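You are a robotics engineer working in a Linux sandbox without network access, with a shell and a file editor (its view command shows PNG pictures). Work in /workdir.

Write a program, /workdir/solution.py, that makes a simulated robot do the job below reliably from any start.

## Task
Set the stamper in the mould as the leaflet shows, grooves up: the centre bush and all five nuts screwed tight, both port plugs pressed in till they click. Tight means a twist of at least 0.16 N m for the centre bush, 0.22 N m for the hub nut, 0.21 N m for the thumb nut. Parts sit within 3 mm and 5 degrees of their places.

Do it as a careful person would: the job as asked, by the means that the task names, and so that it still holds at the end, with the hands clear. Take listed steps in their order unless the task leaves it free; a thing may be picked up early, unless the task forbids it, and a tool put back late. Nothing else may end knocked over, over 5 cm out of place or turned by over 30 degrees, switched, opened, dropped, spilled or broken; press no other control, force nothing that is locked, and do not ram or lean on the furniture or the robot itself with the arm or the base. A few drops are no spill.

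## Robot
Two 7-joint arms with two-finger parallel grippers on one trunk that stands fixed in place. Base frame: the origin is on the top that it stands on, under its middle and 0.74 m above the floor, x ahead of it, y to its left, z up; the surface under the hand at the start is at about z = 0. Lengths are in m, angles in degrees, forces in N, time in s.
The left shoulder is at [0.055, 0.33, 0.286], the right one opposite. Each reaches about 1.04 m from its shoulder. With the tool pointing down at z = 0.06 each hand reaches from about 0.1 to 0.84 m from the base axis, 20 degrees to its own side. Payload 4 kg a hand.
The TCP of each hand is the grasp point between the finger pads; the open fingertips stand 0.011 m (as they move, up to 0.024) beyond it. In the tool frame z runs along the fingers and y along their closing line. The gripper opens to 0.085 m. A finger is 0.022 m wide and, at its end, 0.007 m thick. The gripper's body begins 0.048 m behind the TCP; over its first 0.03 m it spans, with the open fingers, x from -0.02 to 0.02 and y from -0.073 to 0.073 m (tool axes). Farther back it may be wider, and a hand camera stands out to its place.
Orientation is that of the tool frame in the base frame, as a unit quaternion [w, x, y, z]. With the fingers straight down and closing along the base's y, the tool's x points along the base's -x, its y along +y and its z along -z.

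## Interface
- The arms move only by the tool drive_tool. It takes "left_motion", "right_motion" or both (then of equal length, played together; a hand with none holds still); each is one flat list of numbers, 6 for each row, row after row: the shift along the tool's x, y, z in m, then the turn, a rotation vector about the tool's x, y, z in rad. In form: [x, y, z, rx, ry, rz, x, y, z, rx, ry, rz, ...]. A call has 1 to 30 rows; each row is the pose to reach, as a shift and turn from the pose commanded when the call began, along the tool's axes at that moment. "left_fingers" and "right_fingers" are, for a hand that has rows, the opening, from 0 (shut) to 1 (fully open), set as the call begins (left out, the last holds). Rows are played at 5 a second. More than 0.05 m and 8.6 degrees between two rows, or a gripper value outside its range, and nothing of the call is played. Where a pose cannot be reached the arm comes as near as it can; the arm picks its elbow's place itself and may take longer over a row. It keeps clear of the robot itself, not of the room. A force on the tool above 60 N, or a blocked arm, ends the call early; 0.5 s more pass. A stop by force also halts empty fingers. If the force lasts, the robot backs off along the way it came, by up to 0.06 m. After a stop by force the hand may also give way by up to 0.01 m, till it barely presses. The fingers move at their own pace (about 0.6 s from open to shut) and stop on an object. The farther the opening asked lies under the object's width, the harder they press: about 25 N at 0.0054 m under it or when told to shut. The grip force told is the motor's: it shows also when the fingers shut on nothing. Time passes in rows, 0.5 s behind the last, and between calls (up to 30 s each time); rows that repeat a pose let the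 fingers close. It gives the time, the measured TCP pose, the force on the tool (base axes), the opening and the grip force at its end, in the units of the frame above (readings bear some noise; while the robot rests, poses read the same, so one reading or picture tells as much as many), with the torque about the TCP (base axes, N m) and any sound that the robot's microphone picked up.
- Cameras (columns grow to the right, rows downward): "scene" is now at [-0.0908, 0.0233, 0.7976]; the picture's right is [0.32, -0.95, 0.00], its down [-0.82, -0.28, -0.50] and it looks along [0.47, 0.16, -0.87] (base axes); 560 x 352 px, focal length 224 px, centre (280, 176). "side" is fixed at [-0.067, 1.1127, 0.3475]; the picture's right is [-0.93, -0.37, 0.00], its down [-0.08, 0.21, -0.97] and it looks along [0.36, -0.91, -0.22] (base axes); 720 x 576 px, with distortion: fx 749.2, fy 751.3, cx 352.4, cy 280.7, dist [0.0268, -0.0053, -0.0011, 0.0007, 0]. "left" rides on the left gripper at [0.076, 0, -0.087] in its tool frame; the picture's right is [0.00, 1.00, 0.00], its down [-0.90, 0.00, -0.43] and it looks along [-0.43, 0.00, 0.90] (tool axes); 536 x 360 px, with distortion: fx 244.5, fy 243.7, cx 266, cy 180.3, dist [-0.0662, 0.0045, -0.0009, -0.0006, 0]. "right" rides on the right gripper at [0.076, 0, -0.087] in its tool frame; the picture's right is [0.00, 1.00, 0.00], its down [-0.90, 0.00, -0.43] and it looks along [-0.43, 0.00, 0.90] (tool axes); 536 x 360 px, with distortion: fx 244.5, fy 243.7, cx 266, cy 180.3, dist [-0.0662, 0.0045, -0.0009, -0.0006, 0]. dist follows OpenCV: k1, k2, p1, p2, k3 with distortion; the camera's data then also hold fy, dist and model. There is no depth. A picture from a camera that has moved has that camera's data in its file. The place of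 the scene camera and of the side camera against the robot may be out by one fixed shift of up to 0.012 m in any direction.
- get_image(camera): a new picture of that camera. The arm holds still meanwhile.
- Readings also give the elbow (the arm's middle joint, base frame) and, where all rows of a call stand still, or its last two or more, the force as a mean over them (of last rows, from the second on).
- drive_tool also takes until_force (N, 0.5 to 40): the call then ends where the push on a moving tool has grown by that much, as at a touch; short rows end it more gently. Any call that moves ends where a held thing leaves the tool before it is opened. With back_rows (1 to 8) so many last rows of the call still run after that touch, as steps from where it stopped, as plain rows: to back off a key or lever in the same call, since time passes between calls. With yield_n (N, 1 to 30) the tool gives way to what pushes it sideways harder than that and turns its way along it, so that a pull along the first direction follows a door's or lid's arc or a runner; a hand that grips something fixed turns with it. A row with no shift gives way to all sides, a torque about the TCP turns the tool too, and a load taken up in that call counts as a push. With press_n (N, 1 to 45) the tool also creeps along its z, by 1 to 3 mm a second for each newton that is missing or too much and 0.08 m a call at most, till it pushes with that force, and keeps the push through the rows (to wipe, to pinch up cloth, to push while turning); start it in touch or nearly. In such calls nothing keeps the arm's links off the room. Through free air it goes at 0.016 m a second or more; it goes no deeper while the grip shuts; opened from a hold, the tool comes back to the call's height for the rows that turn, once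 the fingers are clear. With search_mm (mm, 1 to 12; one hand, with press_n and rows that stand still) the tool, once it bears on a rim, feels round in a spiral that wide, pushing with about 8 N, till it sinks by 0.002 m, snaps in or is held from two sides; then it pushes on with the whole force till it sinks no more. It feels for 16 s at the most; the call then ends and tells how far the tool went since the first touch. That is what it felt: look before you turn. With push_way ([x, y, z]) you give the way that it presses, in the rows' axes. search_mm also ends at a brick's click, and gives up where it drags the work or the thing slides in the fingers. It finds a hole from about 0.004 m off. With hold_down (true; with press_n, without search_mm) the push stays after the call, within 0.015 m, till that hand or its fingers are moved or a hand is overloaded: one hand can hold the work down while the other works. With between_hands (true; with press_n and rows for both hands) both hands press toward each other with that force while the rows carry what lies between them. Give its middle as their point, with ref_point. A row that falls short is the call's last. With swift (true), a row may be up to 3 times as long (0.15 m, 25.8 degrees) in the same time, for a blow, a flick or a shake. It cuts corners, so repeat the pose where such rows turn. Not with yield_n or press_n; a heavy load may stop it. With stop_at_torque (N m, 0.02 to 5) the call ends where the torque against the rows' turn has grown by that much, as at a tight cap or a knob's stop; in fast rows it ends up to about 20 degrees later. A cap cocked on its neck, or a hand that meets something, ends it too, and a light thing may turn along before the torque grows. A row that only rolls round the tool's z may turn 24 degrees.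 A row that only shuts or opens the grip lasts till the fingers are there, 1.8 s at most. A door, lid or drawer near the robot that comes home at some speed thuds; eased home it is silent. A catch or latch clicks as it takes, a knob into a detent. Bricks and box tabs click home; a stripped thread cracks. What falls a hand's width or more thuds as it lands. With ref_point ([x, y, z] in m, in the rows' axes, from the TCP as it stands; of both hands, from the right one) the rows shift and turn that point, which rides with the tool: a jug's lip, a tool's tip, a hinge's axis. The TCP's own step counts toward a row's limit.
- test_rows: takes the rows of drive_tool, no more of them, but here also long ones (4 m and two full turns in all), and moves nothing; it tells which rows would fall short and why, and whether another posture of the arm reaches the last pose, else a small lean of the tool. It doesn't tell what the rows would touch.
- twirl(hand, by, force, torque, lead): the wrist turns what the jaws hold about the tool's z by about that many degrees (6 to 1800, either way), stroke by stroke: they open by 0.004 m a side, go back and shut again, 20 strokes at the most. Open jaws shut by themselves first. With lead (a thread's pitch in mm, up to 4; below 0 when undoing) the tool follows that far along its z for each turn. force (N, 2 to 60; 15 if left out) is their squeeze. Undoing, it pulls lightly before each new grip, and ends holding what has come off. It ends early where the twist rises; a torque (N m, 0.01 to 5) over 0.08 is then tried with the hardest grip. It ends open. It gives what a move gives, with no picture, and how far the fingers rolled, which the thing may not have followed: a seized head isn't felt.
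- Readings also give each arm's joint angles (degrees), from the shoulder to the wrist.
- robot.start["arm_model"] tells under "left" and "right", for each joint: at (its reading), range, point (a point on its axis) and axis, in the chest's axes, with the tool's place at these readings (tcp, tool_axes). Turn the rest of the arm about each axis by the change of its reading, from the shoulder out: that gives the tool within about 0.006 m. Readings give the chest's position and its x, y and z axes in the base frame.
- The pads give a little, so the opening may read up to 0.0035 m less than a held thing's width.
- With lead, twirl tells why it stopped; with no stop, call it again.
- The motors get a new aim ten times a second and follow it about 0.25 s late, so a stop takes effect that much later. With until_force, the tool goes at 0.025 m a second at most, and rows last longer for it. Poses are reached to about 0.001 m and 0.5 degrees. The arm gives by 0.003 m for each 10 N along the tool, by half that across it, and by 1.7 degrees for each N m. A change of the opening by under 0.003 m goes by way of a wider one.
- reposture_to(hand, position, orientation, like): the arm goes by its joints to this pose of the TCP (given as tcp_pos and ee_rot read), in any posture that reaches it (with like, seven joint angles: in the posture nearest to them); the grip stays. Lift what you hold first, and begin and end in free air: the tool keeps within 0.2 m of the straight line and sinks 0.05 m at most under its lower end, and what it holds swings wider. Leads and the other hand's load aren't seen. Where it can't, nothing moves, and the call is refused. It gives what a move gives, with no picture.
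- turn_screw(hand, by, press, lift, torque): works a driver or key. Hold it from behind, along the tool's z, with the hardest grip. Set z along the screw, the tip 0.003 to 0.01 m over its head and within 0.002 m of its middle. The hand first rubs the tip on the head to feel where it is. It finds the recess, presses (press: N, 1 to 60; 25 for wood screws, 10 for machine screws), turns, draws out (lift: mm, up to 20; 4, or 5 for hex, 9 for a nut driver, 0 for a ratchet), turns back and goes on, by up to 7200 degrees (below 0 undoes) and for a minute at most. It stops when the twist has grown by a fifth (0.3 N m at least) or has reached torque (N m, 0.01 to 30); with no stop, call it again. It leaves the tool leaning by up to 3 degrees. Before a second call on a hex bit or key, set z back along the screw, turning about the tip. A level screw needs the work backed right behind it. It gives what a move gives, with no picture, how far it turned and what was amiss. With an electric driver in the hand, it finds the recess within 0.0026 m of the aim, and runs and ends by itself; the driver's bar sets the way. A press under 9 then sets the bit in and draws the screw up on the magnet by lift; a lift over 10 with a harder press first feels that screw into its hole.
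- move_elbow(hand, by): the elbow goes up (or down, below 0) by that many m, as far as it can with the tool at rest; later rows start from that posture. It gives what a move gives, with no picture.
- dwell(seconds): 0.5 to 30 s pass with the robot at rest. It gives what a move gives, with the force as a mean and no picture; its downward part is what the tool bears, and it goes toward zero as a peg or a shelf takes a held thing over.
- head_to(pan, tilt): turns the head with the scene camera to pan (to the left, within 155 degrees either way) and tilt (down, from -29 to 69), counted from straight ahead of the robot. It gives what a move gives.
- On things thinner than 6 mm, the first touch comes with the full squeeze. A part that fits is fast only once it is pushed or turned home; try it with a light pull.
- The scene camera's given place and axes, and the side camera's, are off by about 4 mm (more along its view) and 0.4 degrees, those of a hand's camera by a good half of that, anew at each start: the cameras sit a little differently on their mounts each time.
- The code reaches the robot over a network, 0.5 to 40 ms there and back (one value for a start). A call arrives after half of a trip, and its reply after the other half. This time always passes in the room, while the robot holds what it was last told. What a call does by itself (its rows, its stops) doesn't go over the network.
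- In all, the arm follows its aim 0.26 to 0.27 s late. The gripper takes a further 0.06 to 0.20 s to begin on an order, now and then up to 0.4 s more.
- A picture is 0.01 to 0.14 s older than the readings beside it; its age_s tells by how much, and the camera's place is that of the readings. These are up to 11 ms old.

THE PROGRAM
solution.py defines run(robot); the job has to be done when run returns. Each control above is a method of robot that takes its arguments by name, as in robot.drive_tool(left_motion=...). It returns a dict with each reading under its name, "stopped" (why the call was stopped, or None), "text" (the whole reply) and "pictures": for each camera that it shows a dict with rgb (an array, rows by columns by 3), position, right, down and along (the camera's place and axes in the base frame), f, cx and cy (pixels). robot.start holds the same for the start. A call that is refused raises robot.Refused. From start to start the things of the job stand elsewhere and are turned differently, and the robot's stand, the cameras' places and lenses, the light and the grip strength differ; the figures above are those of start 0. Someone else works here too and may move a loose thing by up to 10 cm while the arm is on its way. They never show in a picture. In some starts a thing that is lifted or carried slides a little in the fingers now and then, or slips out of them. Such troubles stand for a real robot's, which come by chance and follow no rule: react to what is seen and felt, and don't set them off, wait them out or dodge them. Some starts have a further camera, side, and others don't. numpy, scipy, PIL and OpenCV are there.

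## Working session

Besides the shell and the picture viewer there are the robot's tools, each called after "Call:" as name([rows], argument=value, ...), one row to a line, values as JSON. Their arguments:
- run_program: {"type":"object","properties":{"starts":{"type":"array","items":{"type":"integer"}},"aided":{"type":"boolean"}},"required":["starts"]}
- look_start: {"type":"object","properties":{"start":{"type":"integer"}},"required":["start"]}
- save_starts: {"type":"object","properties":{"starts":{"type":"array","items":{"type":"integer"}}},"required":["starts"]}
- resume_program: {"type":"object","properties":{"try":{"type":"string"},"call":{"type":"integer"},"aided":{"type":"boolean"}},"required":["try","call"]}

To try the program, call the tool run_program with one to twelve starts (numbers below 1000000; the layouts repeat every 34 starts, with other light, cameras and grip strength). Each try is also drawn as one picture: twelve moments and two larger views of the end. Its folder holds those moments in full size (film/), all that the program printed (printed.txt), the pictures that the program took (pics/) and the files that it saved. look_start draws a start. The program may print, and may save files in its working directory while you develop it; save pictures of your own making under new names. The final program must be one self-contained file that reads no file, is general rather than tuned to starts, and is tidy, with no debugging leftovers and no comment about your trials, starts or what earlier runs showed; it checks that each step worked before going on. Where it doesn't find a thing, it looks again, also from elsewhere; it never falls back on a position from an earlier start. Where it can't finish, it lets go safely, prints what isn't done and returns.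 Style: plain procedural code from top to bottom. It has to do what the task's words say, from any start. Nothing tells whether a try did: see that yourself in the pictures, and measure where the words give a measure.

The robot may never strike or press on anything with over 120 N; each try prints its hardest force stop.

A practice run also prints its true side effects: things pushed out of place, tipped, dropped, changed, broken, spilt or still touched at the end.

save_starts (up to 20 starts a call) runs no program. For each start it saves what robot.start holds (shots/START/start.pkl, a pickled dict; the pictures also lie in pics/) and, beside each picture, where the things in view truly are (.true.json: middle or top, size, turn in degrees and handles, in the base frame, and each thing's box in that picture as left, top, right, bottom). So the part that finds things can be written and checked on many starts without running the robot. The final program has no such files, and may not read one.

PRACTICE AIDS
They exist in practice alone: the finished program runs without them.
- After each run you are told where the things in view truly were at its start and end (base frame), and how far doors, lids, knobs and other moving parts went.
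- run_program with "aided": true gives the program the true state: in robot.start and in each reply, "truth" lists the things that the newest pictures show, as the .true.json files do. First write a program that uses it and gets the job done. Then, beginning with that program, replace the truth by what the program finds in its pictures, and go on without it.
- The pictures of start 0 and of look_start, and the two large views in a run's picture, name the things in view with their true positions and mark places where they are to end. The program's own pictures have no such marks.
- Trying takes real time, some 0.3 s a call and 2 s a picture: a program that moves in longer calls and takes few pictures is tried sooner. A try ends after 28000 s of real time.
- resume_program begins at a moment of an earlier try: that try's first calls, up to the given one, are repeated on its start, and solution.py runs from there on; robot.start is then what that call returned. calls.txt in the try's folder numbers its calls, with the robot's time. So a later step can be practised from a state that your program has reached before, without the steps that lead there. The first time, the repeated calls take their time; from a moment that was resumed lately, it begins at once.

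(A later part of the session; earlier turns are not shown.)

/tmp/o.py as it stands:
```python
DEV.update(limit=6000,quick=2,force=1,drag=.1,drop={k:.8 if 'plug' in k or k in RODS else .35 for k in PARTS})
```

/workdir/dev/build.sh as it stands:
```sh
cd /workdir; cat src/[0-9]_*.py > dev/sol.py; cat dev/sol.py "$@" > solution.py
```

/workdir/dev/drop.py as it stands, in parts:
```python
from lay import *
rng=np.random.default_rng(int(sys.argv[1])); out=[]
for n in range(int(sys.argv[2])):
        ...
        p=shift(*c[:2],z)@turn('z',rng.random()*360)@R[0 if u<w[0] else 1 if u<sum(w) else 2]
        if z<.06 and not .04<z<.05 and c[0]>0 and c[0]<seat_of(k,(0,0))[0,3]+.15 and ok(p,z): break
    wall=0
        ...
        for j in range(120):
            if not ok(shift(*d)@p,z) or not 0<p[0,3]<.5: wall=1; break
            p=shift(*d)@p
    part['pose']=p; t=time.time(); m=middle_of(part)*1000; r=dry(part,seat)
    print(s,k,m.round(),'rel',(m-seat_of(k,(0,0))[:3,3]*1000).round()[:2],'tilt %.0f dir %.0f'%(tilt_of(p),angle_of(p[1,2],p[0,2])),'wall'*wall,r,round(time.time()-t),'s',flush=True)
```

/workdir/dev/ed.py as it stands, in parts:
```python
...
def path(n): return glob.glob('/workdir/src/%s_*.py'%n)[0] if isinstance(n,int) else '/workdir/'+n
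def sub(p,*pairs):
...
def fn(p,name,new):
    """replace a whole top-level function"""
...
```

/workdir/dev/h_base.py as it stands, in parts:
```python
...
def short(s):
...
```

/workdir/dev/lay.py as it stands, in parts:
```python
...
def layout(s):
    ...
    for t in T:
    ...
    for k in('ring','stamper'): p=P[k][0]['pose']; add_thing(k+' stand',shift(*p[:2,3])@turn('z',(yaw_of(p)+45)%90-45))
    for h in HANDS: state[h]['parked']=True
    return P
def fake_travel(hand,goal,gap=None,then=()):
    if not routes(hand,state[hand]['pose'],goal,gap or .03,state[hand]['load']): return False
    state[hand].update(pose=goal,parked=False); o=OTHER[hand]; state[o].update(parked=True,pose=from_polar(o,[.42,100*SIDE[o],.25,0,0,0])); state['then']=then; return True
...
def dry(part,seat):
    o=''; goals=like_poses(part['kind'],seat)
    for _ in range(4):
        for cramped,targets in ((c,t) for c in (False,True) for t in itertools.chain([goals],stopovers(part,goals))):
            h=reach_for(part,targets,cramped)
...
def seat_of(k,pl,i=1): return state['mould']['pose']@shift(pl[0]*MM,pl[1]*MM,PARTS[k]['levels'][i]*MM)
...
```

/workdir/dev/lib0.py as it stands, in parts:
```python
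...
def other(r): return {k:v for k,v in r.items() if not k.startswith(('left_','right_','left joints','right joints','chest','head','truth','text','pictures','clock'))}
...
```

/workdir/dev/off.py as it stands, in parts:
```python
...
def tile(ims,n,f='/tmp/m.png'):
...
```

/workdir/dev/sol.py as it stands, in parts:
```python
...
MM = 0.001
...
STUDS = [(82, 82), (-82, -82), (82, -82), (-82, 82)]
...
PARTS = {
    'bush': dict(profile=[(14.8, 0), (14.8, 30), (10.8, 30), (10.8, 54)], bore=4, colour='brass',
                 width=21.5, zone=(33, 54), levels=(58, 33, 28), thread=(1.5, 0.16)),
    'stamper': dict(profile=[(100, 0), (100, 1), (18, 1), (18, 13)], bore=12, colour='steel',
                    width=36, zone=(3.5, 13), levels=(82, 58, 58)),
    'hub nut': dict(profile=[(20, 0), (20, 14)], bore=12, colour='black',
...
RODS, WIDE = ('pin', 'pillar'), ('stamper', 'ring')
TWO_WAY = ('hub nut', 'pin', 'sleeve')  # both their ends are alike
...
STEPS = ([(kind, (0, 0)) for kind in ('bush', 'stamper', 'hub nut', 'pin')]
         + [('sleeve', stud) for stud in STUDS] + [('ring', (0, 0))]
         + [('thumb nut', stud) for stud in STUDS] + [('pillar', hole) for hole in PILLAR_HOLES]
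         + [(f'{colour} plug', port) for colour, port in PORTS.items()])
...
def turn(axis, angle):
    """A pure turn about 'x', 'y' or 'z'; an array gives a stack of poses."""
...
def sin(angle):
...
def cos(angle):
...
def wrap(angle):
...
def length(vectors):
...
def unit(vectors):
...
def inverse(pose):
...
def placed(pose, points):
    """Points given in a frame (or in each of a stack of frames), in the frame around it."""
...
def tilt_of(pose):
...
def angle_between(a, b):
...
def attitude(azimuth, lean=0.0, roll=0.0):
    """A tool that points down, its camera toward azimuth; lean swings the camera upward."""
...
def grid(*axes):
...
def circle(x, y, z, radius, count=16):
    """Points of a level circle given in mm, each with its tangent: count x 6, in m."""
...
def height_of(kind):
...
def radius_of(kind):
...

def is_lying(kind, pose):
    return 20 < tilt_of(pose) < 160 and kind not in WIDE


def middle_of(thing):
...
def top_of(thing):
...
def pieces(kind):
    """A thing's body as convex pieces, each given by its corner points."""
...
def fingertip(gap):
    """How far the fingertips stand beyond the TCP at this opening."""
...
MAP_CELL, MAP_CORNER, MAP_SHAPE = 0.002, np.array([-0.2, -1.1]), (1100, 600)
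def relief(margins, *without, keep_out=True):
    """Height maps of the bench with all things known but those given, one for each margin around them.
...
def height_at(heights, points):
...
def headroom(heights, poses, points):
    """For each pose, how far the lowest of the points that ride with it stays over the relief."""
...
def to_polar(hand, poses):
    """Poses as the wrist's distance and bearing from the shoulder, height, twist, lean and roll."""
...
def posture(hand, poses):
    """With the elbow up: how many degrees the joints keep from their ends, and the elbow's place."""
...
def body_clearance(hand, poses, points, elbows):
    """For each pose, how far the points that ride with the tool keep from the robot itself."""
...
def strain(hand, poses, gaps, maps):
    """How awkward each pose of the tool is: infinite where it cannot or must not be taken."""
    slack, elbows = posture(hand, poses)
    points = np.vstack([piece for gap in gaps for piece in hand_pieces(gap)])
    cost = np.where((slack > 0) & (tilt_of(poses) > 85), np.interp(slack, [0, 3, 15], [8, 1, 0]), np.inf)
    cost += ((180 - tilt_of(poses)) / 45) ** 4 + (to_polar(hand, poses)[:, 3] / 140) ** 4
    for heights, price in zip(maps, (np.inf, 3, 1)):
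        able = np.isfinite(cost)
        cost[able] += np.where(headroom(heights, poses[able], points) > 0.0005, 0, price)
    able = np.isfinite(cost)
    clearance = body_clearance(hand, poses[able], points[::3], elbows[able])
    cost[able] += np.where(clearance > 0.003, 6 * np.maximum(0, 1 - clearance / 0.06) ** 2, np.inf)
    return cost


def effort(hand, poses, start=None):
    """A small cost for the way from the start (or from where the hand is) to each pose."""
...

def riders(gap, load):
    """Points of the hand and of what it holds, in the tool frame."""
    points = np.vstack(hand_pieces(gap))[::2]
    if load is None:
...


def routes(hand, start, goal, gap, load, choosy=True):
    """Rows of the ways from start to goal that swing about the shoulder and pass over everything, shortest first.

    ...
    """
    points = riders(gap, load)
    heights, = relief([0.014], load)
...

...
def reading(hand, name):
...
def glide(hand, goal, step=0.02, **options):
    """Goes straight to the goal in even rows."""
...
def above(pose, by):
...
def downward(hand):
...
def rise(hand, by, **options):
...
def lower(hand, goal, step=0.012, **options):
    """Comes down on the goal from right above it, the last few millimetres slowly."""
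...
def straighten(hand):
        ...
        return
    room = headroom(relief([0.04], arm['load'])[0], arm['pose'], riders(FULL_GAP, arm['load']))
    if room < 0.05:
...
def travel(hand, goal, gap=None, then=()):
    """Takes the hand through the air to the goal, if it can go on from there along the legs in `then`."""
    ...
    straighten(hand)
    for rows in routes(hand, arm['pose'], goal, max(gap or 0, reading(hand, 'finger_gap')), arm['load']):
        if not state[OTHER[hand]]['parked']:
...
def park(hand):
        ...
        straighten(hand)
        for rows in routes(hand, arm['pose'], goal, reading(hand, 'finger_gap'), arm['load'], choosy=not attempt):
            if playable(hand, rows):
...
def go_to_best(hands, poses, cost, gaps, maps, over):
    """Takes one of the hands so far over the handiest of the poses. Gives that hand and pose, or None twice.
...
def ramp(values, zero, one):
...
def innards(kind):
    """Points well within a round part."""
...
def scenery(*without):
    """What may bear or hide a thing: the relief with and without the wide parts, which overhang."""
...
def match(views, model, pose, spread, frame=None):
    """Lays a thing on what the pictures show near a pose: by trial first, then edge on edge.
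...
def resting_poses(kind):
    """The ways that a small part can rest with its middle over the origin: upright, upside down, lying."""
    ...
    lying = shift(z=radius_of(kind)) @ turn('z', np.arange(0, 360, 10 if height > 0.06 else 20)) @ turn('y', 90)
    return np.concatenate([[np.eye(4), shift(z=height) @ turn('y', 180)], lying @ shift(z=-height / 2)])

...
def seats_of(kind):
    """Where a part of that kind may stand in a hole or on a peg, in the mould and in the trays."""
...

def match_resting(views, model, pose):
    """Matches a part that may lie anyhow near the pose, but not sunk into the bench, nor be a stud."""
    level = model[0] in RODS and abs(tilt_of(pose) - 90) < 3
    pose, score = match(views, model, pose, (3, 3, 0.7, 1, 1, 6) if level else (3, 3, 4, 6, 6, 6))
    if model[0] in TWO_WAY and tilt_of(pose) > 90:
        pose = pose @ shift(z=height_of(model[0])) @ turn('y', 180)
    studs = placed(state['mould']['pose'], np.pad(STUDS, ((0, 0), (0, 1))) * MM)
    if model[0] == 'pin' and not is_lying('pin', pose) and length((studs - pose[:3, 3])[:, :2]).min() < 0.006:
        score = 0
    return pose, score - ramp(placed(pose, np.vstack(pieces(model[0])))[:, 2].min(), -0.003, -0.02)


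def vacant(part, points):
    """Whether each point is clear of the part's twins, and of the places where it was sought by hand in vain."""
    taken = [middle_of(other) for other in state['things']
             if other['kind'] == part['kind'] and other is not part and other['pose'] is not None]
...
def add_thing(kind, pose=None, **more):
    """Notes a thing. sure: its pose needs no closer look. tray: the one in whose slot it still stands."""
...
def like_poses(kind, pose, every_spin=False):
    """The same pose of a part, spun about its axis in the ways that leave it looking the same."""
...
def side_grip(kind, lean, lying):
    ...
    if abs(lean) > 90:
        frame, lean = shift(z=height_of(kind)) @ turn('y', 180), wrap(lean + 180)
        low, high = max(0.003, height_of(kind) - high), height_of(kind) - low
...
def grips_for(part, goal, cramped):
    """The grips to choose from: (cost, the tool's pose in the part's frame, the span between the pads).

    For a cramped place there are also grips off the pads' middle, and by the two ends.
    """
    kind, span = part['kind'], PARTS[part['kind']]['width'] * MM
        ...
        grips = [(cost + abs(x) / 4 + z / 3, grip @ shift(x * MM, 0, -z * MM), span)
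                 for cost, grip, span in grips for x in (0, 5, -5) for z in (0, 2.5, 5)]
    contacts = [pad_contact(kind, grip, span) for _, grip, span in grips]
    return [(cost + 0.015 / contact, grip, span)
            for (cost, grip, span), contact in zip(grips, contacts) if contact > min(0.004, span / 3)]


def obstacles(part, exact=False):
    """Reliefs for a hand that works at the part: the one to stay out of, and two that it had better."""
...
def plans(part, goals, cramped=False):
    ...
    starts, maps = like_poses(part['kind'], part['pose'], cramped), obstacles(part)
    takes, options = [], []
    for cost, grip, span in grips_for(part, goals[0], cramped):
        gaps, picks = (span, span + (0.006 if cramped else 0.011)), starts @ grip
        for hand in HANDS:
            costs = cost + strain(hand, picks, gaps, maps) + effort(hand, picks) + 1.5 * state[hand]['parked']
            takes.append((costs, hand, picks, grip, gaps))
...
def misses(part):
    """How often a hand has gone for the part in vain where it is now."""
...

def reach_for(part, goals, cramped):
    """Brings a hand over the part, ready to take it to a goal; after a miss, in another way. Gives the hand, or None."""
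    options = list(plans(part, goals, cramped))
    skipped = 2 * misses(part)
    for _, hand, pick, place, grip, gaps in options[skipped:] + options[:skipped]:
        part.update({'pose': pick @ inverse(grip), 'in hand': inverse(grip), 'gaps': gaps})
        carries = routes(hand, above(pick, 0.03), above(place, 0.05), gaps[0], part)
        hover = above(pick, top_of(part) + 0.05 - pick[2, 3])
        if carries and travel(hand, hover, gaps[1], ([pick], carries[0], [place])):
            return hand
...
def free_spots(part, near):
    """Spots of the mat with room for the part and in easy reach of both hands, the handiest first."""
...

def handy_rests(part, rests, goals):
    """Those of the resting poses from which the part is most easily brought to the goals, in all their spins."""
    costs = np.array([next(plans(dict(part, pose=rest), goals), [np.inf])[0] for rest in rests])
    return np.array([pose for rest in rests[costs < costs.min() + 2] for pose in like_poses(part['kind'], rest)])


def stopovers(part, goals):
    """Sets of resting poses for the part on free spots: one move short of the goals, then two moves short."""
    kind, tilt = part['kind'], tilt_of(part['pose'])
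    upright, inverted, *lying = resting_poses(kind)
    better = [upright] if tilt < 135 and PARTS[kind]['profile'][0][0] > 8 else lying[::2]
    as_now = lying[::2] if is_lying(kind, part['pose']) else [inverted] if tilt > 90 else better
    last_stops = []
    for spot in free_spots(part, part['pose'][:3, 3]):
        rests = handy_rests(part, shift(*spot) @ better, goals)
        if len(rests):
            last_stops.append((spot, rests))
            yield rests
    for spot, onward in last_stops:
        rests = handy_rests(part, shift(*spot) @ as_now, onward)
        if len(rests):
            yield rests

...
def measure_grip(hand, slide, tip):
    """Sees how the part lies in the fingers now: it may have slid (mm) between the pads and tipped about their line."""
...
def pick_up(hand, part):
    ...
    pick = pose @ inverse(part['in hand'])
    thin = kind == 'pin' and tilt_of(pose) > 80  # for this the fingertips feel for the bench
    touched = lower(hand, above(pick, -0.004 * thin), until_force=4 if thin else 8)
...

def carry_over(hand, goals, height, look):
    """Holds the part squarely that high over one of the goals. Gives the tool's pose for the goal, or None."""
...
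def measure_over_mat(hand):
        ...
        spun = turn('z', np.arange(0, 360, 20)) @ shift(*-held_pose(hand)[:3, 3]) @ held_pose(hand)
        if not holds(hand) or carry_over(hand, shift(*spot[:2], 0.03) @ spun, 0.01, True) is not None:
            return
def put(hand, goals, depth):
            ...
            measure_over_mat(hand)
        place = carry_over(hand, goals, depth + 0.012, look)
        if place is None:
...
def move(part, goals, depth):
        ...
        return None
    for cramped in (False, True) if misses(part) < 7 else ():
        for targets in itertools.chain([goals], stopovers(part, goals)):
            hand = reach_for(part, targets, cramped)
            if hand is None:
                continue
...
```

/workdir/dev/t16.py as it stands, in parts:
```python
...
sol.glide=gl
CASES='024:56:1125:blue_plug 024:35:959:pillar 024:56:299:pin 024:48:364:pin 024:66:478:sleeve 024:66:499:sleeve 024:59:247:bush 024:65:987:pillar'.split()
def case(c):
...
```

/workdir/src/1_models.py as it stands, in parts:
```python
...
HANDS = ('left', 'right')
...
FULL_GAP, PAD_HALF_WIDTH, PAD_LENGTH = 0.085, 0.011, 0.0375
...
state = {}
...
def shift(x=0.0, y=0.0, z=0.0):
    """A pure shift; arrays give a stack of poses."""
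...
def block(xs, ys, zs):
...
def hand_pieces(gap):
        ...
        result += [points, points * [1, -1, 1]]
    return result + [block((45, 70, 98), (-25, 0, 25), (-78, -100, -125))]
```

```bash
cd /workdir; cat dev/ed.py; python3 - <<'E'
import sys; sys.path.insert(0,'dev')
from ed import *
sub(1,'''    return result + [block((45, 70, 98), (-25, 0, 25), (-78, -100, -125))]
''','''    return result + [block((45, 70, 98), (-25, 0, 25), (-78, -100, -125))]


def hand_points(gaps):
    """Points over the hand's skin at each of these openings."""
    return np.vstack([piece for gap in gaps for piece in hand_pieces(gap)])
''')
sub(2,'''    points = np.vstack([piece for gap in gaps for piece in hand_pieces(gap)])
    cost = np.where''','''    points = hand_points(gaps)
    cost = np.where''',
'''    for heights, price in zip(maps, (np.inf, 3, 1)):
        able = np.isfinite(cost)
        cost[able] += np.where(headroom(heights, poses[able], points) > 0.0005, 0, price)
    able = np.isfinite(cost)
    clearance = body_clearance(hand, poses[able], points[::3], elbows[able])
    cost[able] += np.where(clearance > 0.003, 6 * np.maximum(0, 1 - clearance / 0.06) ** 2, np.inf)
''','''    for heights, price, every in zip(maps[:1] + maps, (np.inf, np.inf, 3, 1), (7, 1, 3, 3)):
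        able = np.isfinite(cost)
        cost[able] += np.where(headroom(heights, poses[able], points[::every]) > 0.0005, 0, price)
    able = np.isfinite(cost)
    if able.any():
        clearance = body_clearance(hand, poses[able], points[::3], elbows[able])
        cost[able] += np.where(clearance > 0.003, 6 * np.maximum(0, 1 - clearance / 0.06) ** 2, np.inf)
''',
'''def riders(gap, load):
    """Points of the hand and of what it holds, in the tool frame."""
    points = np.vstack(hand_pieces(gap))[::2]''','''def riders(gaps, load):
    """Points of the hand and of what it holds, in the tool frame."""
    points = hand_points(gaps)[::3]''',
'def routes(hand, start, goal, gap, load, choosy=True):','def routes(hand, start, goal, gaps, load, choosy=True):',
'points = riders(gap, load)','points = riders(gaps, load)',
"riders(FULL_GAP, arm['load'])","riders((0, FULL_GAP), arm['load'])",
'''    for rows in routes(hand, arm['pose'], goal, max(gap or 0, reading(hand, 'finger_gap')), arm['load']):''',
'''    gaps = [reading(hand, 'finger_gap')] + [gap] * (gap is not None)
    for rows in routes(hand, arm['pose'], goal, gaps, arm['load']):''',
'''routes(hand, arm['pose'], goal, reading(hand, 'finger_gap'), arm['load'], choosy''','''routes(hand, arm['pose'], goal, [reading(hand, 'finger_gap')], arm['load'], choosy''')
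sub(5,'above(place, 0.05), gaps[0], part)','above(place, 0.05), gaps[:1], part)')
sub('dev/lay.py',"gap or .03,state","[gap or .03],state","    for h in HANDS: state[h]['parked']=True\n    return P","    add_thing('leaflet',M@shift(x=.22))\n    for h in HANDS: state[h]['parked']=True\n    return P")
E
grep -n "\['gap'\]\|'gap'" src/*.py; python3 - <<'E'
import sys; sys.path.insert(0,'/workdir/dev')
exec(open('/workdir/src/1_models.py').read())
np.set_printoptions(precision=1,suppress=True,linewidth=200)
print(hand_points([.02]).shape); print(hand_pieces(.02)[0][:10]*1000)
E
```

```text
import glob
def path(n): return glob.glob('/workdir/src/%s_*.py'%n)[0] if isinstance(n,int) else '/workdir/'+n
def sub(p,*pairs):
    p=path(p); s=open(p).read()
    for a,b in zip(pairs[::2],pairs[1::2]):
        assert s.count(a)==1,(p,a,s.count(a)); s=s.replace(a,b)
    open(p,'w').write(s)
def fn(p,name,new):
    """replace a whole top-level function"""
    import re
    p=path(p); s=open(p).read(); a=s.index('\ndef %s('%name)+1; m=re.search(r'\n\n\n(?=\S)',s[a:]); b=a+m.end() if m else len(s)
    open(p,'w').write(s[:a]+((new.strip('\n')+('\n\n\n' if m else '\n')) if new else '')+s[b:])
src/2_motion.py:229:        arm['gap'] = gap
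src/6_job.py:13:        state[hand] = {'shoulder': shoulder, 'camera error': np.eye(4), 'gap': FULL_GAP, 'load': None, 'parked': False}
(539, 3)
[[-11.   10.   24.2]
 [-11.   17.5  24.2]
 [ -3.7  10.   24.2]
 [ -3.7  17.5  24.2]
 [  3.7  10.   24.2]
 [  3.7  17.5  24.2]
 [ 11.   10.   24.2]
 [ 11.   17.5  24.2]
 [-11.   10.   16.6]
 [-11.   17.5  16.6]]
```

```bash
cd /workdir; python3 - <<'E'
import sys; sys.path.insert(0,'dev')
from ed import *
sub(2,"        arm['gap'] = gap\n","")
sub(6,"'gap': FULL_GAP, ","")
sub(1,'''def is_lying(kind, pose):''','''def end_for_end(kind):
    """A part turned over about its middle, in its own frame."""
    return shift(z=height_of(kind)) @ turn('y', 180)


def is_lying(kind, pose):''')
sub(3,"[np.eye(4), shift(z=height) @ turn('y', 180)]","[np.eye(4), end_for_end(kind)]")
fn(3,'match_resting','''
def match_resting(views, model, pose):
    """Matches a part that may lie anyhow near the pose, but is not sunk into what bears it, nor is a stud."""
    kind, (_, floor) = model
    level = kind in RODS and abs(tilt_of(pose) - 90) < 3
    pose, score = match(views, model, pose, (3, 3, 0.7, 1, 1, 6) if level else (3, 3, 4, 6, 6, 6))
    if kind in TWO_WAY and tilt_of(pose) > 90:
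        pose = pose @ end_for_end(kind)
    studs = placed(state['mould']['pose'], np.pad(STUDS, ((0, 0), (0, 1))) * MM)
    if kind == 'pin' and not is_lying(kind, pose) and length((studs - pose[:3, 3])[:, :2]).min() < 0.006:
        score = 0
    body = placed(pose, np.vstack(pieces(kind)))
    sunk = height_at(floor, body).min() - body[:, 2].min()
    return above(pose, sunk if 0 < sunk < 0.004 else 0), score - ramp(body[:, 2].min(), -0.003, -0.02)
''')
sub(5,"frame, lean = shift(z=height_of(kind)) @ turn('y', 180), wrap(lean + 180)","frame, lean = end_for_end(kind), wrap(lean + 180)",
'''    For a cramped place there are also grips off the pads' middle, and by the two ends.
''','''    For a cramped place there are also grips off the pads' middle, by the two ends, and farther along a rod.
''',
'''    return [(cost + 0.015 / contact, grip, span)
            for (cost, grip, span), contact in zip(grips, contacts) if contact > min(0.004, span / 3)]
''','''    slides = (0, 14, 27) if cramped and kind in RODS and is_lying(kind, part['pose']) else (0,)
    return [(cost + 0.015 / contact + slide / 20, shift(z=-slide * MM) @ grip, span) for slide in slides
            for (cost, grip, span), contact in zip(grips, contacts) if contact > min(0.004, span / 3)]
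''',
'''    takes, options = [], []
''','''    if part['kind'] in TWO_WAY and is_lying(part['kind'], part['pose']):
        starts = np.concatenate([starts, starts @ end_for_end(part['kind'])])
    takes, options = [], []
''',
'''        for hand in HANDS:
            costs = cost + strain(hand, picks''','''        picks = picks[tilt_of(picks) > 85]
        picks = picks[headroom(maps[0], picks, hand_points(gaps)[::5]) > 0]
        for hand in HANDS if len(picks) else ():
            costs = cost + strain(hand, picks''',
"thin = kind == 'pin' and tilt_of(pose) > 80 ","thin = kind == 'pin' and abs(tilt_of(pose) - 90) < 10 ")
fn(5,'drag','''
def ways_out(part):
    """The first strokes of the ways that bring a part to more room, best first: (shift, the share of it that it rolls)."""
    kind, pose = part['kind'], part['pose']
    floor, body = scenery(part)[1], placed(pose, innards(kind))
    spans, bearings = np.meshgrid(np.arange(0.002, 0.12, 0.004), np.arange(0, 360, 15))
    runs = shift(spans * cos(bearings), spans * sin(bearings))
    snags = headroom(floor, runs, body) < min(0, headroom(floor, np.eye(4), body)) - 0.002
    ends, across = placed(runs, body), unit(np.cross(pose[:3, 2], [0, 0, 1])) * is_lying(kind, pose)
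    ground = np.median(height_at(floor, ends), -1, keepdims=True)
    crowding = sum((height_at(heights, ends) - ground).clip(0, 0.02).mean(-1)
                   for heights in relief([0.004, 0.008, 0.012, 0.016, 0.024, 0.04], part))
    rolls = runs[..., :3, 3] @ across
    cost = np.where(np.maximum.accumulate(snags, 1) | (spans < 0.008), np.inf, crowding + 0.1 * (spans + abs(rolls)))
    for best in sorted(enumerate(cost.argmin(1)), key=lambda best: cost[best]):
        if np.isfinite(cost[best]):
            share = 1 / max(1, spans[best] / 0.05, abs(rolls[best]) / 0.0145)
            yield share * runs[best][:3, 3], share * rolls[best] * across


def drag(part):
    """Draws a small part toward more room, with the shut fingertips pressed on its top. Gives whether a hand could."""
    kind, pose, maps = part['kind'], part['pose'], obstacles(part)
    if kind in WIDE or any(length(seat[:3, 3] - pose[:3, 3]) < 0.004 for seat in seats_of(kind)):
        return False
    widest = [z * MM for radius, z in PARTS[kind]['profile'] if radius * MM == radius_of(kind)]
    tops = placed(pose, np.outer(np.linspace(min(widest), max(widest), 5), [0, 0, 1]))
    tops[:, 2] = tops[:, 2] + radius_of(kind) if is_lying(kind, pose) else top_of(part)
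    which, azimuth, lean, roll, aside = grid(range(5), range(0, 360, 15), range(-24, 25, 12), (0, 12, -12), (0, 7, -7))
    presses = shift(*tops[which].T) @ attitude(azimuth, lean, roll) @ shift(aside * MM, 0, -fingertip(0))
    cost = (which - 2) ** 2 + (abs(lean) + abs(roll)) / 6 + abs(aside)
    for run, rolled in itertools.islice(ways_out(part), 8):
        # What rolls goes half as far as the fingertips, from their front edge to their rear edge.
        starts, stroke = shift(*-rolled / 2) @ presses, shift(*run + rolled)
        end_costs = [strain(hand, stroke @ starts, [0], maps) for hand in HANDS]
        hand, start = go_to_best(HANDS, starts, cost + end_costs, [0], maps, 0.03)
        if hand:
            if lower(hand, above(start, -0.004), 0.004, until_force=3):
                glide(hand, stroke @ state[hand]['pose'], 0.003, press_n=4, push_way=downward(hand))
            rise(hand, 0.04)
            return True
    return False
''')
sub('dev/t16.py',"024:56:299:pin 024:48","024:48")
E
sh dev/build.sh; cd dev; rm /tmp/case_024:42*; timeout 570 python3 t16.py 024:56:1125:blue_plug 024:42:228:pin 024:48:364:pin > /tmp/a.txt 2>&1 & timeout 570 python3 t16.py 024:66:478:sleeve 024:66:499:sleeve 024:59:247:bush 024:65:987:pillar 024:35:959:pillar > /tmp/b.txt 2>&1; wait; cat /tmp/a.txt /tmp/b.txt; ./B 024_start56 400 900 8
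```

```text
024:56:1125:blue_plug rel [ -65.23 -177.54   10.68] axis [ 0.39 -0.92 -0.01] NONE 15s [-16.  -0.] NONE 15s [-16.  -0.] NONE 15s [-16.  -0.] NONE 15s [-21.  12.] 
024:42:228 0.78 [-0.6  1.1 -0.3] tilt 90/90
024:42:228:pin rel [ 51.86 213.86   3.71] axis [ 0.74 -0.68  0.01] r35 0s 
024:48:364:pin rel [  6.67 103.6   31.14] axis [ 0.94 -0.33  0.  ] NONE 49s [ 0. 15.] r35 0s 
024:66:478:sleeve rel [-81.04 -63.11  35.99] axis [0.8  0.58 0.17] NONE 1s [-43. -25.] l5/15>r40/50>l8 2s 
024:66:499:sleeve rel [-79.69 -63.19  36.51] axis [0.84 0.54 0.01] NONE 1s [-43. -25.] l40/50>l8 1s 
024:59:247:bush rel [-55.14 179.89  27.86] axis [ 0.2  -0.78  0.6 ] l33 0s 
024:65:987:pillar rel [ 63.22 116.61  57.07] axis [-0.54 -0.45  0.71] R33 8s 
024:35:959:pillar rel [ 159.87 -104.42   10.45] axis [ 0.16 -0.99 -0.01] r35 0s 
screwT pressT
==pin (0, 0) r-0>z41 p1.07 held DROP put pressF
511: no(#245 0.22) scan scan no(#299 0.78) no(#311 0.26) scan no(#434 0.36) scan no(#464 0.30) no(#464 0.30)
```

```bash
cd /workdir; python3 - <<'E'
import sys; sys.path.insert(0,'dev')
from ed import *
fn(5,'plans','''
def takes(part, goal, cramped):
    """Ways to take the part, bound for such a goal, grip by grip: (costs, hand, picks, grip, finger gaps)."""
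    kind, maps = part['kind'], obstacles(part)
    starts = like_poses(kind, part['pose'], cramped)
    if kind in TWO_WAY and is_lying(kind, part['pose']):
        starts = np.concatenate([starts, starts @ end_for_end(kind)])
    for cost, grip, span in grips_for(part, goal, cramped):
        gaps, picks = (span, span + (0.006 if cramped else 0.011)), starts @ grip
        picks = picks[tilt_of(picks) > 85]
        picks = picks[headroom(maps[0], picks, hand_points(gaps)[::5]) > 0]
        for hand in HANDS if len(picks) else ():
            costs = cost + strain(hand, picks, gaps, maps) + effort(hand, picks) + 1.5 * state[hand]['parked']
            if costs.min() < 40:
                yield costs[costs < 40], hand, picks[costs < 40], grip, gaps


def plans(part, goals, cramped=False):
    """Ways to bring the part to one of the goals, best first: (cost, hand, pick, place, grip, finger gaps)."""
    maps, options = obstacles(part), []
    for costs, hand, picks, grip, gaps in sorted(takes(part, goals[0], cramped), key=lambda take: take[0].min()):
        places = goals @ grip
        place_costs = strain(hand, places, gaps, maps)
        for cost, pick in zip(costs, picks):
            totals = cost + place_costs + effort(hand, places, pick)
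            options += [(totals[i], hand, pick, places[i], grip, gaps)
                        for i in np.argsort(totals)[:12:3] if totals[i] < 50]
        if len(options) > 1500:
            break
    if options:
        costs, hands, picks, places = [np.array(column) for column in list(zip(*options))[:4]]
        for _ in range(min(20, len(options))):
            best = np.argmin(costs)
            yield options[best]
            alike = 1.2 * (angle_between(picks, picks[best]) < 20) + 0.6 * (angle_between(places, places[best]) < 20)
            costs += (hands == hands[best]) * (0.2 + alike)
            costs[best] = np.inf
''')
sub(5,'''    for cramped in (False, True) if misses(part) < 7 else ():
''','''    for cramped in (False, True) if misses(part) < 7 else ():
        if not any(any(takes(part, rest, cramped)) for rest in resting_poses(part['kind'])[[0, -1]]):
            continue
''')
sub('dev/lay.py',"for c in (False,True) for t in","for c in (False,True) if any(any(takes(part,r,c)) for r in resting_poses(part['kind'])[[0,-1]]) for t in")
sub('dev/drop.py',"from lay import *","from lay import *\nimport t16",
"m=middle_of(part)*1000; r=dry(part,seat)","""m=middle_of(part)*1000; r=''; pickle.dump((state['things'],part),open(f'/tmp/case_{sys.argv[1]}:{n}.pkl','wb'))
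    for j in range(8):
        Q=part['pose']; r+=dry(part,seat)
        if not r.endswith('NONE'): break
        r=r[:-4]; part['pose']=Q
        if not drag(part): r+='NODRAG'; break
        v=state['stroke']; ac=unit(np.cross(Q[:3,2],[0,0,1]))*is_lying(k,Q); v=v-ac*(v@ac)/2; part['pose']=shift(*v)@Q; r+='d(%.0f,%.0f)'%tuple(v[:2]*1000)
    else: r+='ENDLESS'""","print(s,k,m","print(f'{sys.argv[1]}:{n}',s,k,m","+.15 and ok","+.21 and ok","not 0<p[0,3]<.5","not 0<p[0,3]<.62")
E
sh dev/build.sh; cd dev; timeout 570 python3 drop.py 1 400 > /tmp/a.txt 2>&1 & timeout 570 python3 drop.py 2 400 > /tmp/b.txt 2>&1; wait; cat /tmp/a.txt /tmp/b.txt > /tmp/c.txt; wc -l /tmp/c.txt; grep -c "d(" /tmp/c.txt; grep "NODRAG\|ENDLESS\|LOOP\|Error\|d(.*d(" /tmp/c.txt
```

```text
800 /tmp/c.txt
53
1:21 5 red plug [140.  67.  11.] rel [-220.  -13.] tilt 90 dir -137  r25/25>r0/0>r5/5>r10/10>LOOP 3 s
1:144 30 pin [321. 154.   4.] rel [-39. 274.] tilt 90 dir -77 wall NODRAG 4 s
1:186 5 red plug [246. 229.  39.] rel [-114.  149.] tilt 90 dir 88 wall r10/10>r10/10>r10/10>r10/10>LOOP 4 s
1:242 9 sleeve [ 94. 394.   9.] rel [-266.  164.] tilt 90 dir 142  d(-14,4)d(-7,7)l50/40>l0 3 s
1:293 5 red plug [359. 147.  70.] rel [-1. 67.] tilt 90 dir 48 wall R14/10>r10/10>r10/10>r10/10>LOOP 4 s
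1:382 10 pillar [359.   3.  11.] rel [ -1. 173.] tilt 90 dir 1 wall NODRAG 5 s
2:196 32 red plug [ 213. -390.   43.] rel [ -97. -420.] tilt 180 dir -105  r55/35>r20/20>r20/20>r20/20>LOOP 4 s
2:217 18 red plug [330.  90.  70.] rel [-30.  60.] tilt 90 dir 170 wall d(-4,16)d(-4,16)d(-10,17)L51/10>l30 7 s
2:296 5 red plug [141.  91.  11.] rel [-219.   11.] tilt 90 dir 37  r10/10>r10/10>r10/10>r10/10>LOOP 4 s
2:297 5 red plug [308. 122.  70.] rel [-52.  42.] tilt 90 dir -80  l10/10>l10/10>l10/10>l10/10>LOOP 4 s
2:299 5 red plug [326.  15.  70.] rel [-34. -65.] tilt 90 dir 5 wall d(-4,-15)d(-9,-15)L41/10>l10/10>l10/10>l10/10>LOOP 9 s
2:399 32 sleeve [238. 128.  37.] rel [-72.  98.] tilt 90 dir 8 wall d(-0,15)d(-4,14)r40/50>r0 5 s
```

```bash
cd /workdir/dev; cat > t18.py <<'E'
from t16 import *
ims=[]
for c in sys.argv[1:]:
    part=case(c); H,=relief([0],keep_out=False); m=middle_of(part); i,j=np.round((m[:2]-MAP_CORNER)/MAP_CELL).astype(int); R=int(os.environ.get('R',80))
    im=cv2.applyColorMap((np.sqrt(H/.11).clip(0,1)*255).astype(np.uint8),cv2.COLORMAP_JET); cv2.circle(im,(i,j),1,(255,255,255),-1)
    ims.append(cv2.resize(im[j-R:j+R,i-R:i+R][::-1],(320,320),interpolation=cv2.INTER_NEAREST))
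tile(ims,4)
E
python3 t18.py 1:186 2:196 1:144 1:382
```

```text
(no output)
```

View /tmp/m.png

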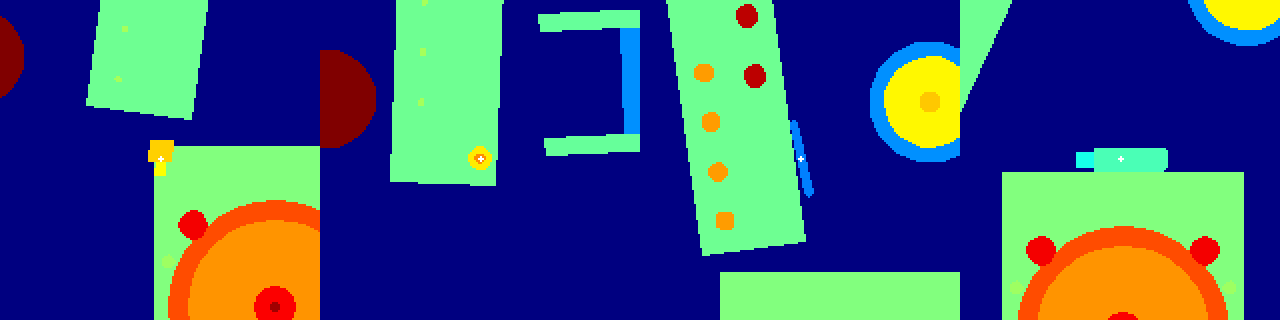

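```bash
cd /workdir/dev; cat > t17.py <<'E'
from t16 import *
for c in ('1:186','2:196'):
    part=case(c); seat=seat_of(*STEPS[-2]); print(dry(part,seat),middle_of(part),part['pose'][:3,2],state['mould']['pose'][:2,3]); goals=like_poses('red plug',seat)
    for c,hand,pick,place,grip,gaps in list(plans(part,goals))[:20:4]:
        part.update({'in hand':inverse(grip)}); a,b=above(pick,.03),above(place,.05)
        print('%.1f'%c,hand,to_polar(hand,a),to_polar(hand,b),posture(hand,np.array([a,b]))[0],len(routes(hand,a,b,gaps[:1],part)),len(routes(hand,state[hand]['pose'],above(pick,.05),[.03],None)))
    print([(t['kind'],(middle_of(t)*1000).round()) for t in state['things'] if 'plug' in t['kind']])
E
python3 t17.py
```

```text
r10/10>r10/10>r10/10>r10/10>LOOP [0.18 0.12 0.01] [ 1. -0.  0.] [0.36 0.08]
13.2 left [  0.32 -40.66   0.06  40.66 -20.    -0.  ] [   0.23   49.33    0.1  -119.33   70.     -0.  ] [15.24 -0.54] 0 4
[('red plug', array([180., 120.,  11.]))]
r55/35>r20/20>r20/20>r20/20>LOOP [0.31 0.43 0.01] [0.77 0.64 0.  ] [0.31 0.03]
9.9 left [  0.42  28.32   0.06  11.68 -25.    -0.  ] [   0.24   32.88    0.11 -122.88   65.     -0.  ] [32.35 -2.22] 0 4
[('red plug', array([310., 430.,  11.]))]
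```

```bash
cd /workdir; python3 - <<'E'
import sys; sys.path.insert(0,'dev')
from ed import *
fn(5,'plans','''
def varied(options):
    """The best of the options, in such an order that like ones do not follow each other."""
    costs, hands, picks, places = [np.array([option[i] for option in options]) for i in range(4)]
    chosen = []
    for _ in range(min(20, len(options))):
        best = np.argmin(costs)
        chosen.append(options[best])
        alike = 1.2 * (angle_between(picks, picks[best]) < 20) + 0.6 * (angle_between(places, places[best]) < 20)
        costs += (hands == hands[best]) * (0.2 + alike)
        costs[best] = np.inf
    return chosen


def plans(part, goals, cramped=False):
    """Ways to bring the part to one of the goals: (cost, hand, legs). Notes each one's grip as it is given.

    The best come first; after a miss, others.
    """
    maps, options = obstacles(part), []
    for costs, hand, picks, grip, gaps in sorted(takes(part, goals[0], cramped), key=lambda take: take[0].min()):
        places = goals @ grip
        place_costs = strain(hand, places, gaps, maps)
        for cost, pick in zip(costs, picks):
            totals = cost + place_costs + effort(hand, places, pick)
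            options += [(totals[i], hand, pick, places[i], grip, gaps)
                        for i in np.argsort(totals)[:12:3] if totals[i] < 50]
        if len(options) > 1500:
            break
    options, skipped = varied(options), 2 * misses(part)
    for cost, hand, pick, place, grip, gaps in options[skipped:] + options[:skipped]:
        part.update({'pose': pick @ inverse(grip), 'in hand': inverse(grip), 'gaps': gaps})
        for carry in routes(hand, above(pick, 0.03), above(place, 0.05), gaps[:1], part)[:1]:
            yield cost, hand, ([pick], carry, [place])
''')
fn(5,'reach_for','''
def reach_for(part, goals, cramped):
    """Brings a hand over the part, ready to take it to one of the goals. Gives the hand, or None."""
    for _, hand, legs in plans(part, goals, cramped):
        pick = legs[0][0]
        if travel(hand, above(pick, top_of(part) + 0.05 - pick[2, 3]), part['gaps'][1], legs):
            return hand
    return None
''')
fn(5,'handy_rests','''
def handy_rests(part, rests, goals):
    """The least cost of bringing the part from one of these poses to the goals, and the best of them in all spins."""
    costs = np.array([next(plans(dict(part, pose=rest), goals), [np.inf])[0] for rest in rests])
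    return costs.min(), [pose for rest in rests[costs < costs.min() + 2] for pose in like_poses(part['kind'], rest)]
''')
fn(5,'stopovers','''
def stopovers(part, goals):
    """Sets of resting poses for the part on free spots: one move short of the goals, then two moves short."""
    kind, tilt = part['kind'], tilt_of(part['pose'])
    upright, inverted, *lying = resting_poses(kind)
    better = [upright] if tilt < 135 and PARTS[kind]['profile'][0][0] > 8 else lying[::2]
    as_now = lying[::2] if is_lying(kind, part['pose']) else [inverted] if tilt > 90 else better
    stops = [(*handy_rests(part, shift(*spot) @ better, goals), spot) for spot in free_spots(part, middle_of(part))]
    stops = [(np.array(rests), spot) for _, rests, spot in sorted(stops, key=lambda stop: stop[0] // 2) if rests]
    for rests, _ in stops:
        yield rests
    for onward, spot in stops:
        _, rests = handy_rests(part, shift(*spot) @ as_now, onward)
        if rests:
            yield np.array(rests)
''')
sub(5,"sorted(stops, key=lambda stop: stop[0] // 2)","sorted(stops, key=lambda stop: max(5, stop[0]))",
"for x in (0, 5, -5) for z in","for x in (0, 5, -5, 9, -9) for z in",
'''    for best in sorted(enumerate(cost.argmin(1)), key=lambda best: cost[best]):
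        if np.isfinite(cost[best]):
            share = 1 / max(1, spans[best] / 0.05, abs(rolls[best]) / 0.0145)
''','''    for best in sorted(enumerate(cost.argmin(1)), key=lambda best: cost[best]):
        shares = [1 / max(1, spans[best] / 0.05, abs(rolls[best]) / most) for most in (0.0145, 0.008, 0.005)]
        for share in np.unique(shares)[::-1] if np.isfinite(cost[best]) else ():
''',
'''    cost = (which - 2) ** 2 + (abs(lean) + abs(roll)) / 6 + abs(aside)
    for run, rolled in itertools.islice(ways_out(part), 8):
        # What rolls goes half as far as the fingertips, from their front edge to their rear edge.
        starts, stroke = shift(*-rolled / 2) @ presses, shift(*run + rolled)
        end_costs = [strain(hand, stroke @ starts, [0], maps) for hand in HANDS]
        hand, start = go_to_best(HANDS, starts, cost + end_costs, [0], maps, 0.03)
''','''    cost = (which - 2) ** 2 + (abs(lean) + abs(roll)) / 6 + abs(aside) / 4
    for run, rolled in ways_out(part):
        # What rolls goes half as far as the fingertips, and has to stay under them.
        stroke = shift(*run + rolled)
        x, y, _ = placed(inverse(stroke @ presses), (tops[which] + run)[:, None])[:, 0].T
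        able = (abs(x) < 0.0101) & (abs(y) < 0.006) & (abs(x) < 0.0085 + (length(rolled) < 0.002))
        end_costs = [strain(hand, stroke @ presses[able], [0], maps) for hand in HANDS]
        hand, start = go_to_best(HANDS, presses[able], cost[able] + end_costs, [0], maps, 0.03)
''',
"(0, 12, -12), (0, 7, -7))","(0, 12, -12),\n                                             (0, 7, -7, 10, -10))",
"able = (abs(x) < 0.0101) & (abs(y) < 0.006) & (abs(x) < 0.0085 + (length(rolled) < 0.002))","able = (abs(x) < np.maximum(8.5, abs(aside) + 0.5) * MM) & (abs(y) < 0.006)")
E
sh dev/build.sh; cd dev; timeout 570 python3 t16.py 024:56:1125:blue_plug 1:186 2:196 024:48:364:pin > /tmp/a.txt 2>&1 & timeout 570 python3 t16.py 1:144 1:382 024:66:499:sleeve 2:299 > /tmp/b.txt 2>&1; wait; cat /tmp/a.txt /tmp/b.txt
```

```text
024:56:1125:blue_plug rel [ -65.23 -177.54   10.68] axis [ 0.39 -0.92 -0.01] NONE 0s [-16.  -0.] NONE 0s [-16.  -0.] NONE 0s [-16.  -0.] NONE 0s [-21.  12.] 
1:186 rel [-114.44  148.62   39.  ] axis [0.04 1.   0.  ] r20/20>l45 5s 
2:196 rel [ -96.95 -419.55   43.  ] axis [-0. -0. -1.] r55/35>r50 5s 
024:48:364:pin rel [  6.67 103.6   31.14] axis [ 0.94 -0.33  0.  ] NONE 0s [ 0. 15.] r35 0s 
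1:144 rel [-39.37 274.26   3.5 ] axis [ 0.22 -0.98  0.  ] Re0/0>r25 16s 
1:382 rel [ -1.21 173.03  11.  ] axis [1.   0.01 0.  ] NONE 0s [ 4. 15.] L41 1s 
024:66:499:sleeve rel [-79.69 -63.19  36.51] axis [0.84 0.54 0.01] NONE 0s [-43. -25.] l40/50>l0 1s 
2:299 rel [-34.09 -64.75  70.  ] axis [1.   0.08 0.  ] R22/10>l45 5s 
```

```bash
cd /workdir; for r in runs/024_*; do dev/B $(basename $r) 0 99999 999 | awk '/^==/{p=($1=="==pin")} p' | cut -c1-200 | head -6; done
```

```text
==pin (0, 0) l-16>z41 p1.07 held DROP noput
654: scan [#338 0.59 405,273,4 t87/90 e2] dragT
720: [#353 0.64 415,254,2 t89/90 e3] r24>z41 p.57 m.40e31 held SLIP put pressF
787: no(#394 0.20) scan no(#433 0.40) no(#442 0.44) scan scan [#569 0.65 423,246,4 t89/90 e2] r14>z41 p.66 m.69 held put pressT
==pin (0, 0) r-0>z41 p1.03 held DROP put pressF
830: no(#443 0.40) scan no(#490 0.44) [#500 0.67 372,-211,98 t0/0 e1] r-0>z41 p.53 MISS
901: [#512 0.71 372,-210,98 t0/0 e1] r0>z41 p.85 held put pressT
==pin (0, 0) r0>z41 p.99 held DROP noput
521: scan [#269 0.72 388,-127,28 t88/90 e5] dragT
583: [#284 0.70 391,-119,30 t90/90 e3] r25>z41 p.70 m.76e3 held search m.26e4 search m.39e6 m.23e5 search m.42e9 search m.24e16 sank put pressF
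752: no(#365 0.30) scan scan no(#407 0.58) scan no(#514 0.37) [#523 0.78 417,-240,59 t89/90 e4] dragT
1071: [#541 0.76 424,-258,62 t89/90 e2] r29>z41 p.68e3 m.64 held put pressT
==pin (0, 0) l-16>z41 p1.01 held DROP noput
469: scan [#213 0.77 373,149,2 t90/90 e3] dragT
535: [#228 0.77 361,143,3 t87/90 e2] R-37>z41 p.81 m.35e3 held put pressT
==pin (0, 0) r-0>z41 p1.09 held DROP noput
561: scan no(#302 0.45) scan [#364 0.81 364,-17,29 t82/90 e4] dragF uncF
665: no(#373 0.66) scan [#399 0.62 386,-23,28 t81/90 e21] dragF uncF
736: no(#408 0.61) scan scan no(#452 0.59) no(#452 0.59) scan no(#562 0.47) scan no(#605 0.31) no(#617 0.32) no(#617 0.32) no(#626 0.38) no(#640 0.36) no(#656 0.26) FAILED the pin is nowhere within si
==pin (0, 0) r-0>z41 p1.07 held DROP put pressF
511: no(#245 0.22) scan scan no(#299 0.78) no(#311 0.26) scan no(#434 0.36) scan no(#464 0.30) no(#464 0.30) no(#476 0.45) no(#491 0.44) no(#500 0.41) FAILED the pin is nowhere within sight and reach
==pin (0, 0) r-0>z41 p1.08 held DROP noput
547: scan scan [#336 0.60 349,-34,5 t89/90 e2] dragT
690: [#351 0.70 313,-25,2 t87/90 e2] r12>z41 p.68 m.76 held search m.31e4 search m.20e9 sank put pressF
804: no(#406 0.42) scan [#442 0.76 337,-218,62 t90/90 e1] l0>z4 p.65 m.58 held put
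893: [#473 0.74 360,110,4 t87/90 e1] l-32>z41 p.69 m.20 held put pressT
==pin (0, 0) r0>z41 p1.09 held DROP put pressF
701: no(#376 0.30) scan [#413 0.77 227,-18,64 t90/90 e1] r-40>z41 p.73 m.59 held put pressT
```

```bash
cd /workdir; python3 - <<'E'
import sys; sys.path.insert(0,'dev')
from ed import *
fn(5,'carry_over','''
def carry_over(hand, goals, height, tip):
    """Holds the part squarely that high over one of the goals. Gives the tool's pose for the goal, or None.

    tip tells how far the part may have tipped in the fingers; with 0 it is not looked at.
    """
    part = state[hand]['load']
    for _ in range(4):
        _, place = go_to_best([hand], goals @ inverse(part['in hand']), 0, part['gaps'], obstacles(part, exact=True),
                              height + 0.1 * radius_of(part['kind']))
        if place is None or not tip:
            return place
        goal = place @ part['in hand']
        measure_grip(hand, 2, tip)
        righted = goal @ inverse(part['in hand'])
        if angle_between(righted, place) < 4:
            return righted
    return None
''')
sub(5,"@ spun, 0.01, True) is not None","@ spun, 0.02, 14) is not None",
"place = carry_over(hand, goals, depth + 0.012, look)","place = carry_over(hand, goals, depth + 0.012, 6 * look)",
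'''    which, azimuth, lean, roll, aside = grid(range(5), range(0, 360, 15), range(-24, 25, 12), (0, 12, -12),
''','''    which, azimuth, lean, roll, aside = grid(range(5), range(0, 360, 15), range(-24, 25, 12), (0, 12, -12),
''',
'"""The first strokes of the ways that bring a part to more room, best first: (shift, the share of it that it rolls)."""','"""The first strokes of the ways that bring a part to more room, best first: (shift, what of it is rolled)."""')
E
sh dev/build.sh; awk 'length>120{print FILENAME":"FNR": "length}' src/*.py; cd dev; timeout 500 python3 lay.py $(seq 0 2 33) > /tmp/a.txt 2>&1 & timeout 500 python3 lay.py $(seq 1 2 33) > /tmp/b.txt 2>&1; wait; cat /tmp/a.txt /tmp/b.txt | cut -c1-150
```

```text
0 [0.36 0.23] 1.11 4 s
2 [ 0.36 -0.17] 1.07 thumb nut(-82, -82)r3.3 thumb nut(-82, -82)r3.5 4 s
4 [ 0.36 -0.27] 1.05 thumb nut(-82, -82)r1.5 4 s
6 [0.36 0.23] 1.11 red plug:l50/40>l40 9 s
8 [ 0.31 -0.07] 1.10 4 s
10 [ 0.36 -0.17] 1.12 thumb nut(-82, -82)r3.3 thumb nut(-82, -82)r3.5 4 s
12 [0.36 0.08] 1.09 3 s
14 [ 0.36 -0.12] 1.11 red plug:r32 3 s
16 [ 0.36 -0.17] 1.06 thumb nut(-82, -82)r3.3 thumb nut(-82, -82)r3.5 red plug:r40 3 s
18 [0.36 0.03] 1.07 3 s
20 [0.36 0.23] 1.10 3 s
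22 [ 0.36 -0.27] 1.02 thumb nut(-82, -82)r1.5 4 s
24 [ 0.36 -0.17] 1.07 thumb nut(-82, -82)r3.3 thumb nut(-82, -82)r3.5 4 s
26 [0.36 0.03] 1.06 red plug:r40/50>l30 10 s
28 [ 0.36 -0.07] 1.12 3 s
30 [ 0.36 -0.12] 1.11 3 s
32 [0.31 0.03] 1.11 3 s
1 [0.36 0.03] 1.03 4 s
3 [ 0.36 -0.27] 1.08 thumb nut(-82, -82)r1.5 red plug:r20/20>r45 9 s
5 [0.36 0.08] 1.10 3 s
7 [0.36 0.23] 1.01 3 s
9 [0.36 0.23] 1.05 3 s
11 [ 0.36 -0.17] 1.11 thumb nut(-82, -82)r3.3 thumb nut(-82, -82)r3.5 3 s
13 [ 0.36 -0.17] 1.04 thumb nut(-82, -82)r3.3 thumb nut(-82, -82)r3.5 3 s
15 [ 0.36 -0.17] 1.04 thumb nut(-82, -82)r3.3 thumb nut(-82, -82)r3.5 red plug:l30 3 s
17 [ 0.36 -0.07] 1.09 3 s
19 [ 0.36 -0.02] 1.07 4 s
21 [ 0.36 -0.17] 1.07 thumb nut(-82, -82)r3.3 thumb nut(-82, -82)r3.5 red plug:l32 3 s
23 [0.36 0.23] 1.09 3 s
25 [ 0.36 -0.27] 1.08 thumb nut(-82, -82)r1.5 red plug:l40 4 s
27 [ 0.36 -0.07] 1.07 4 s
29 [0.36 0.23] 1.09 3 s
31 [ 0.36 -0.27] 1.05 thumb nut(-82, -82)r1.5 4 s
33 [ 0.36 -0.17] 1.09 thumb nut(-82, -82)r3.3 thumb nut(-82, -82)r3.5 3 s
```

```bash
cd /workdir; echo "DEV.update(limit=6000,quick=2,drag=.05,drop={k:.8 if 'plug' in k or k in RODS+WIDE+('bush',) else .4 for k in PARTS})" > /tmp/o.py; sh dev/build.sh dev/h_base.py dev/x2.py /tmp/o.py; python3 -c "import ast;ast.parse(open('solution.py').read())"
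```

```text
(no output)
```

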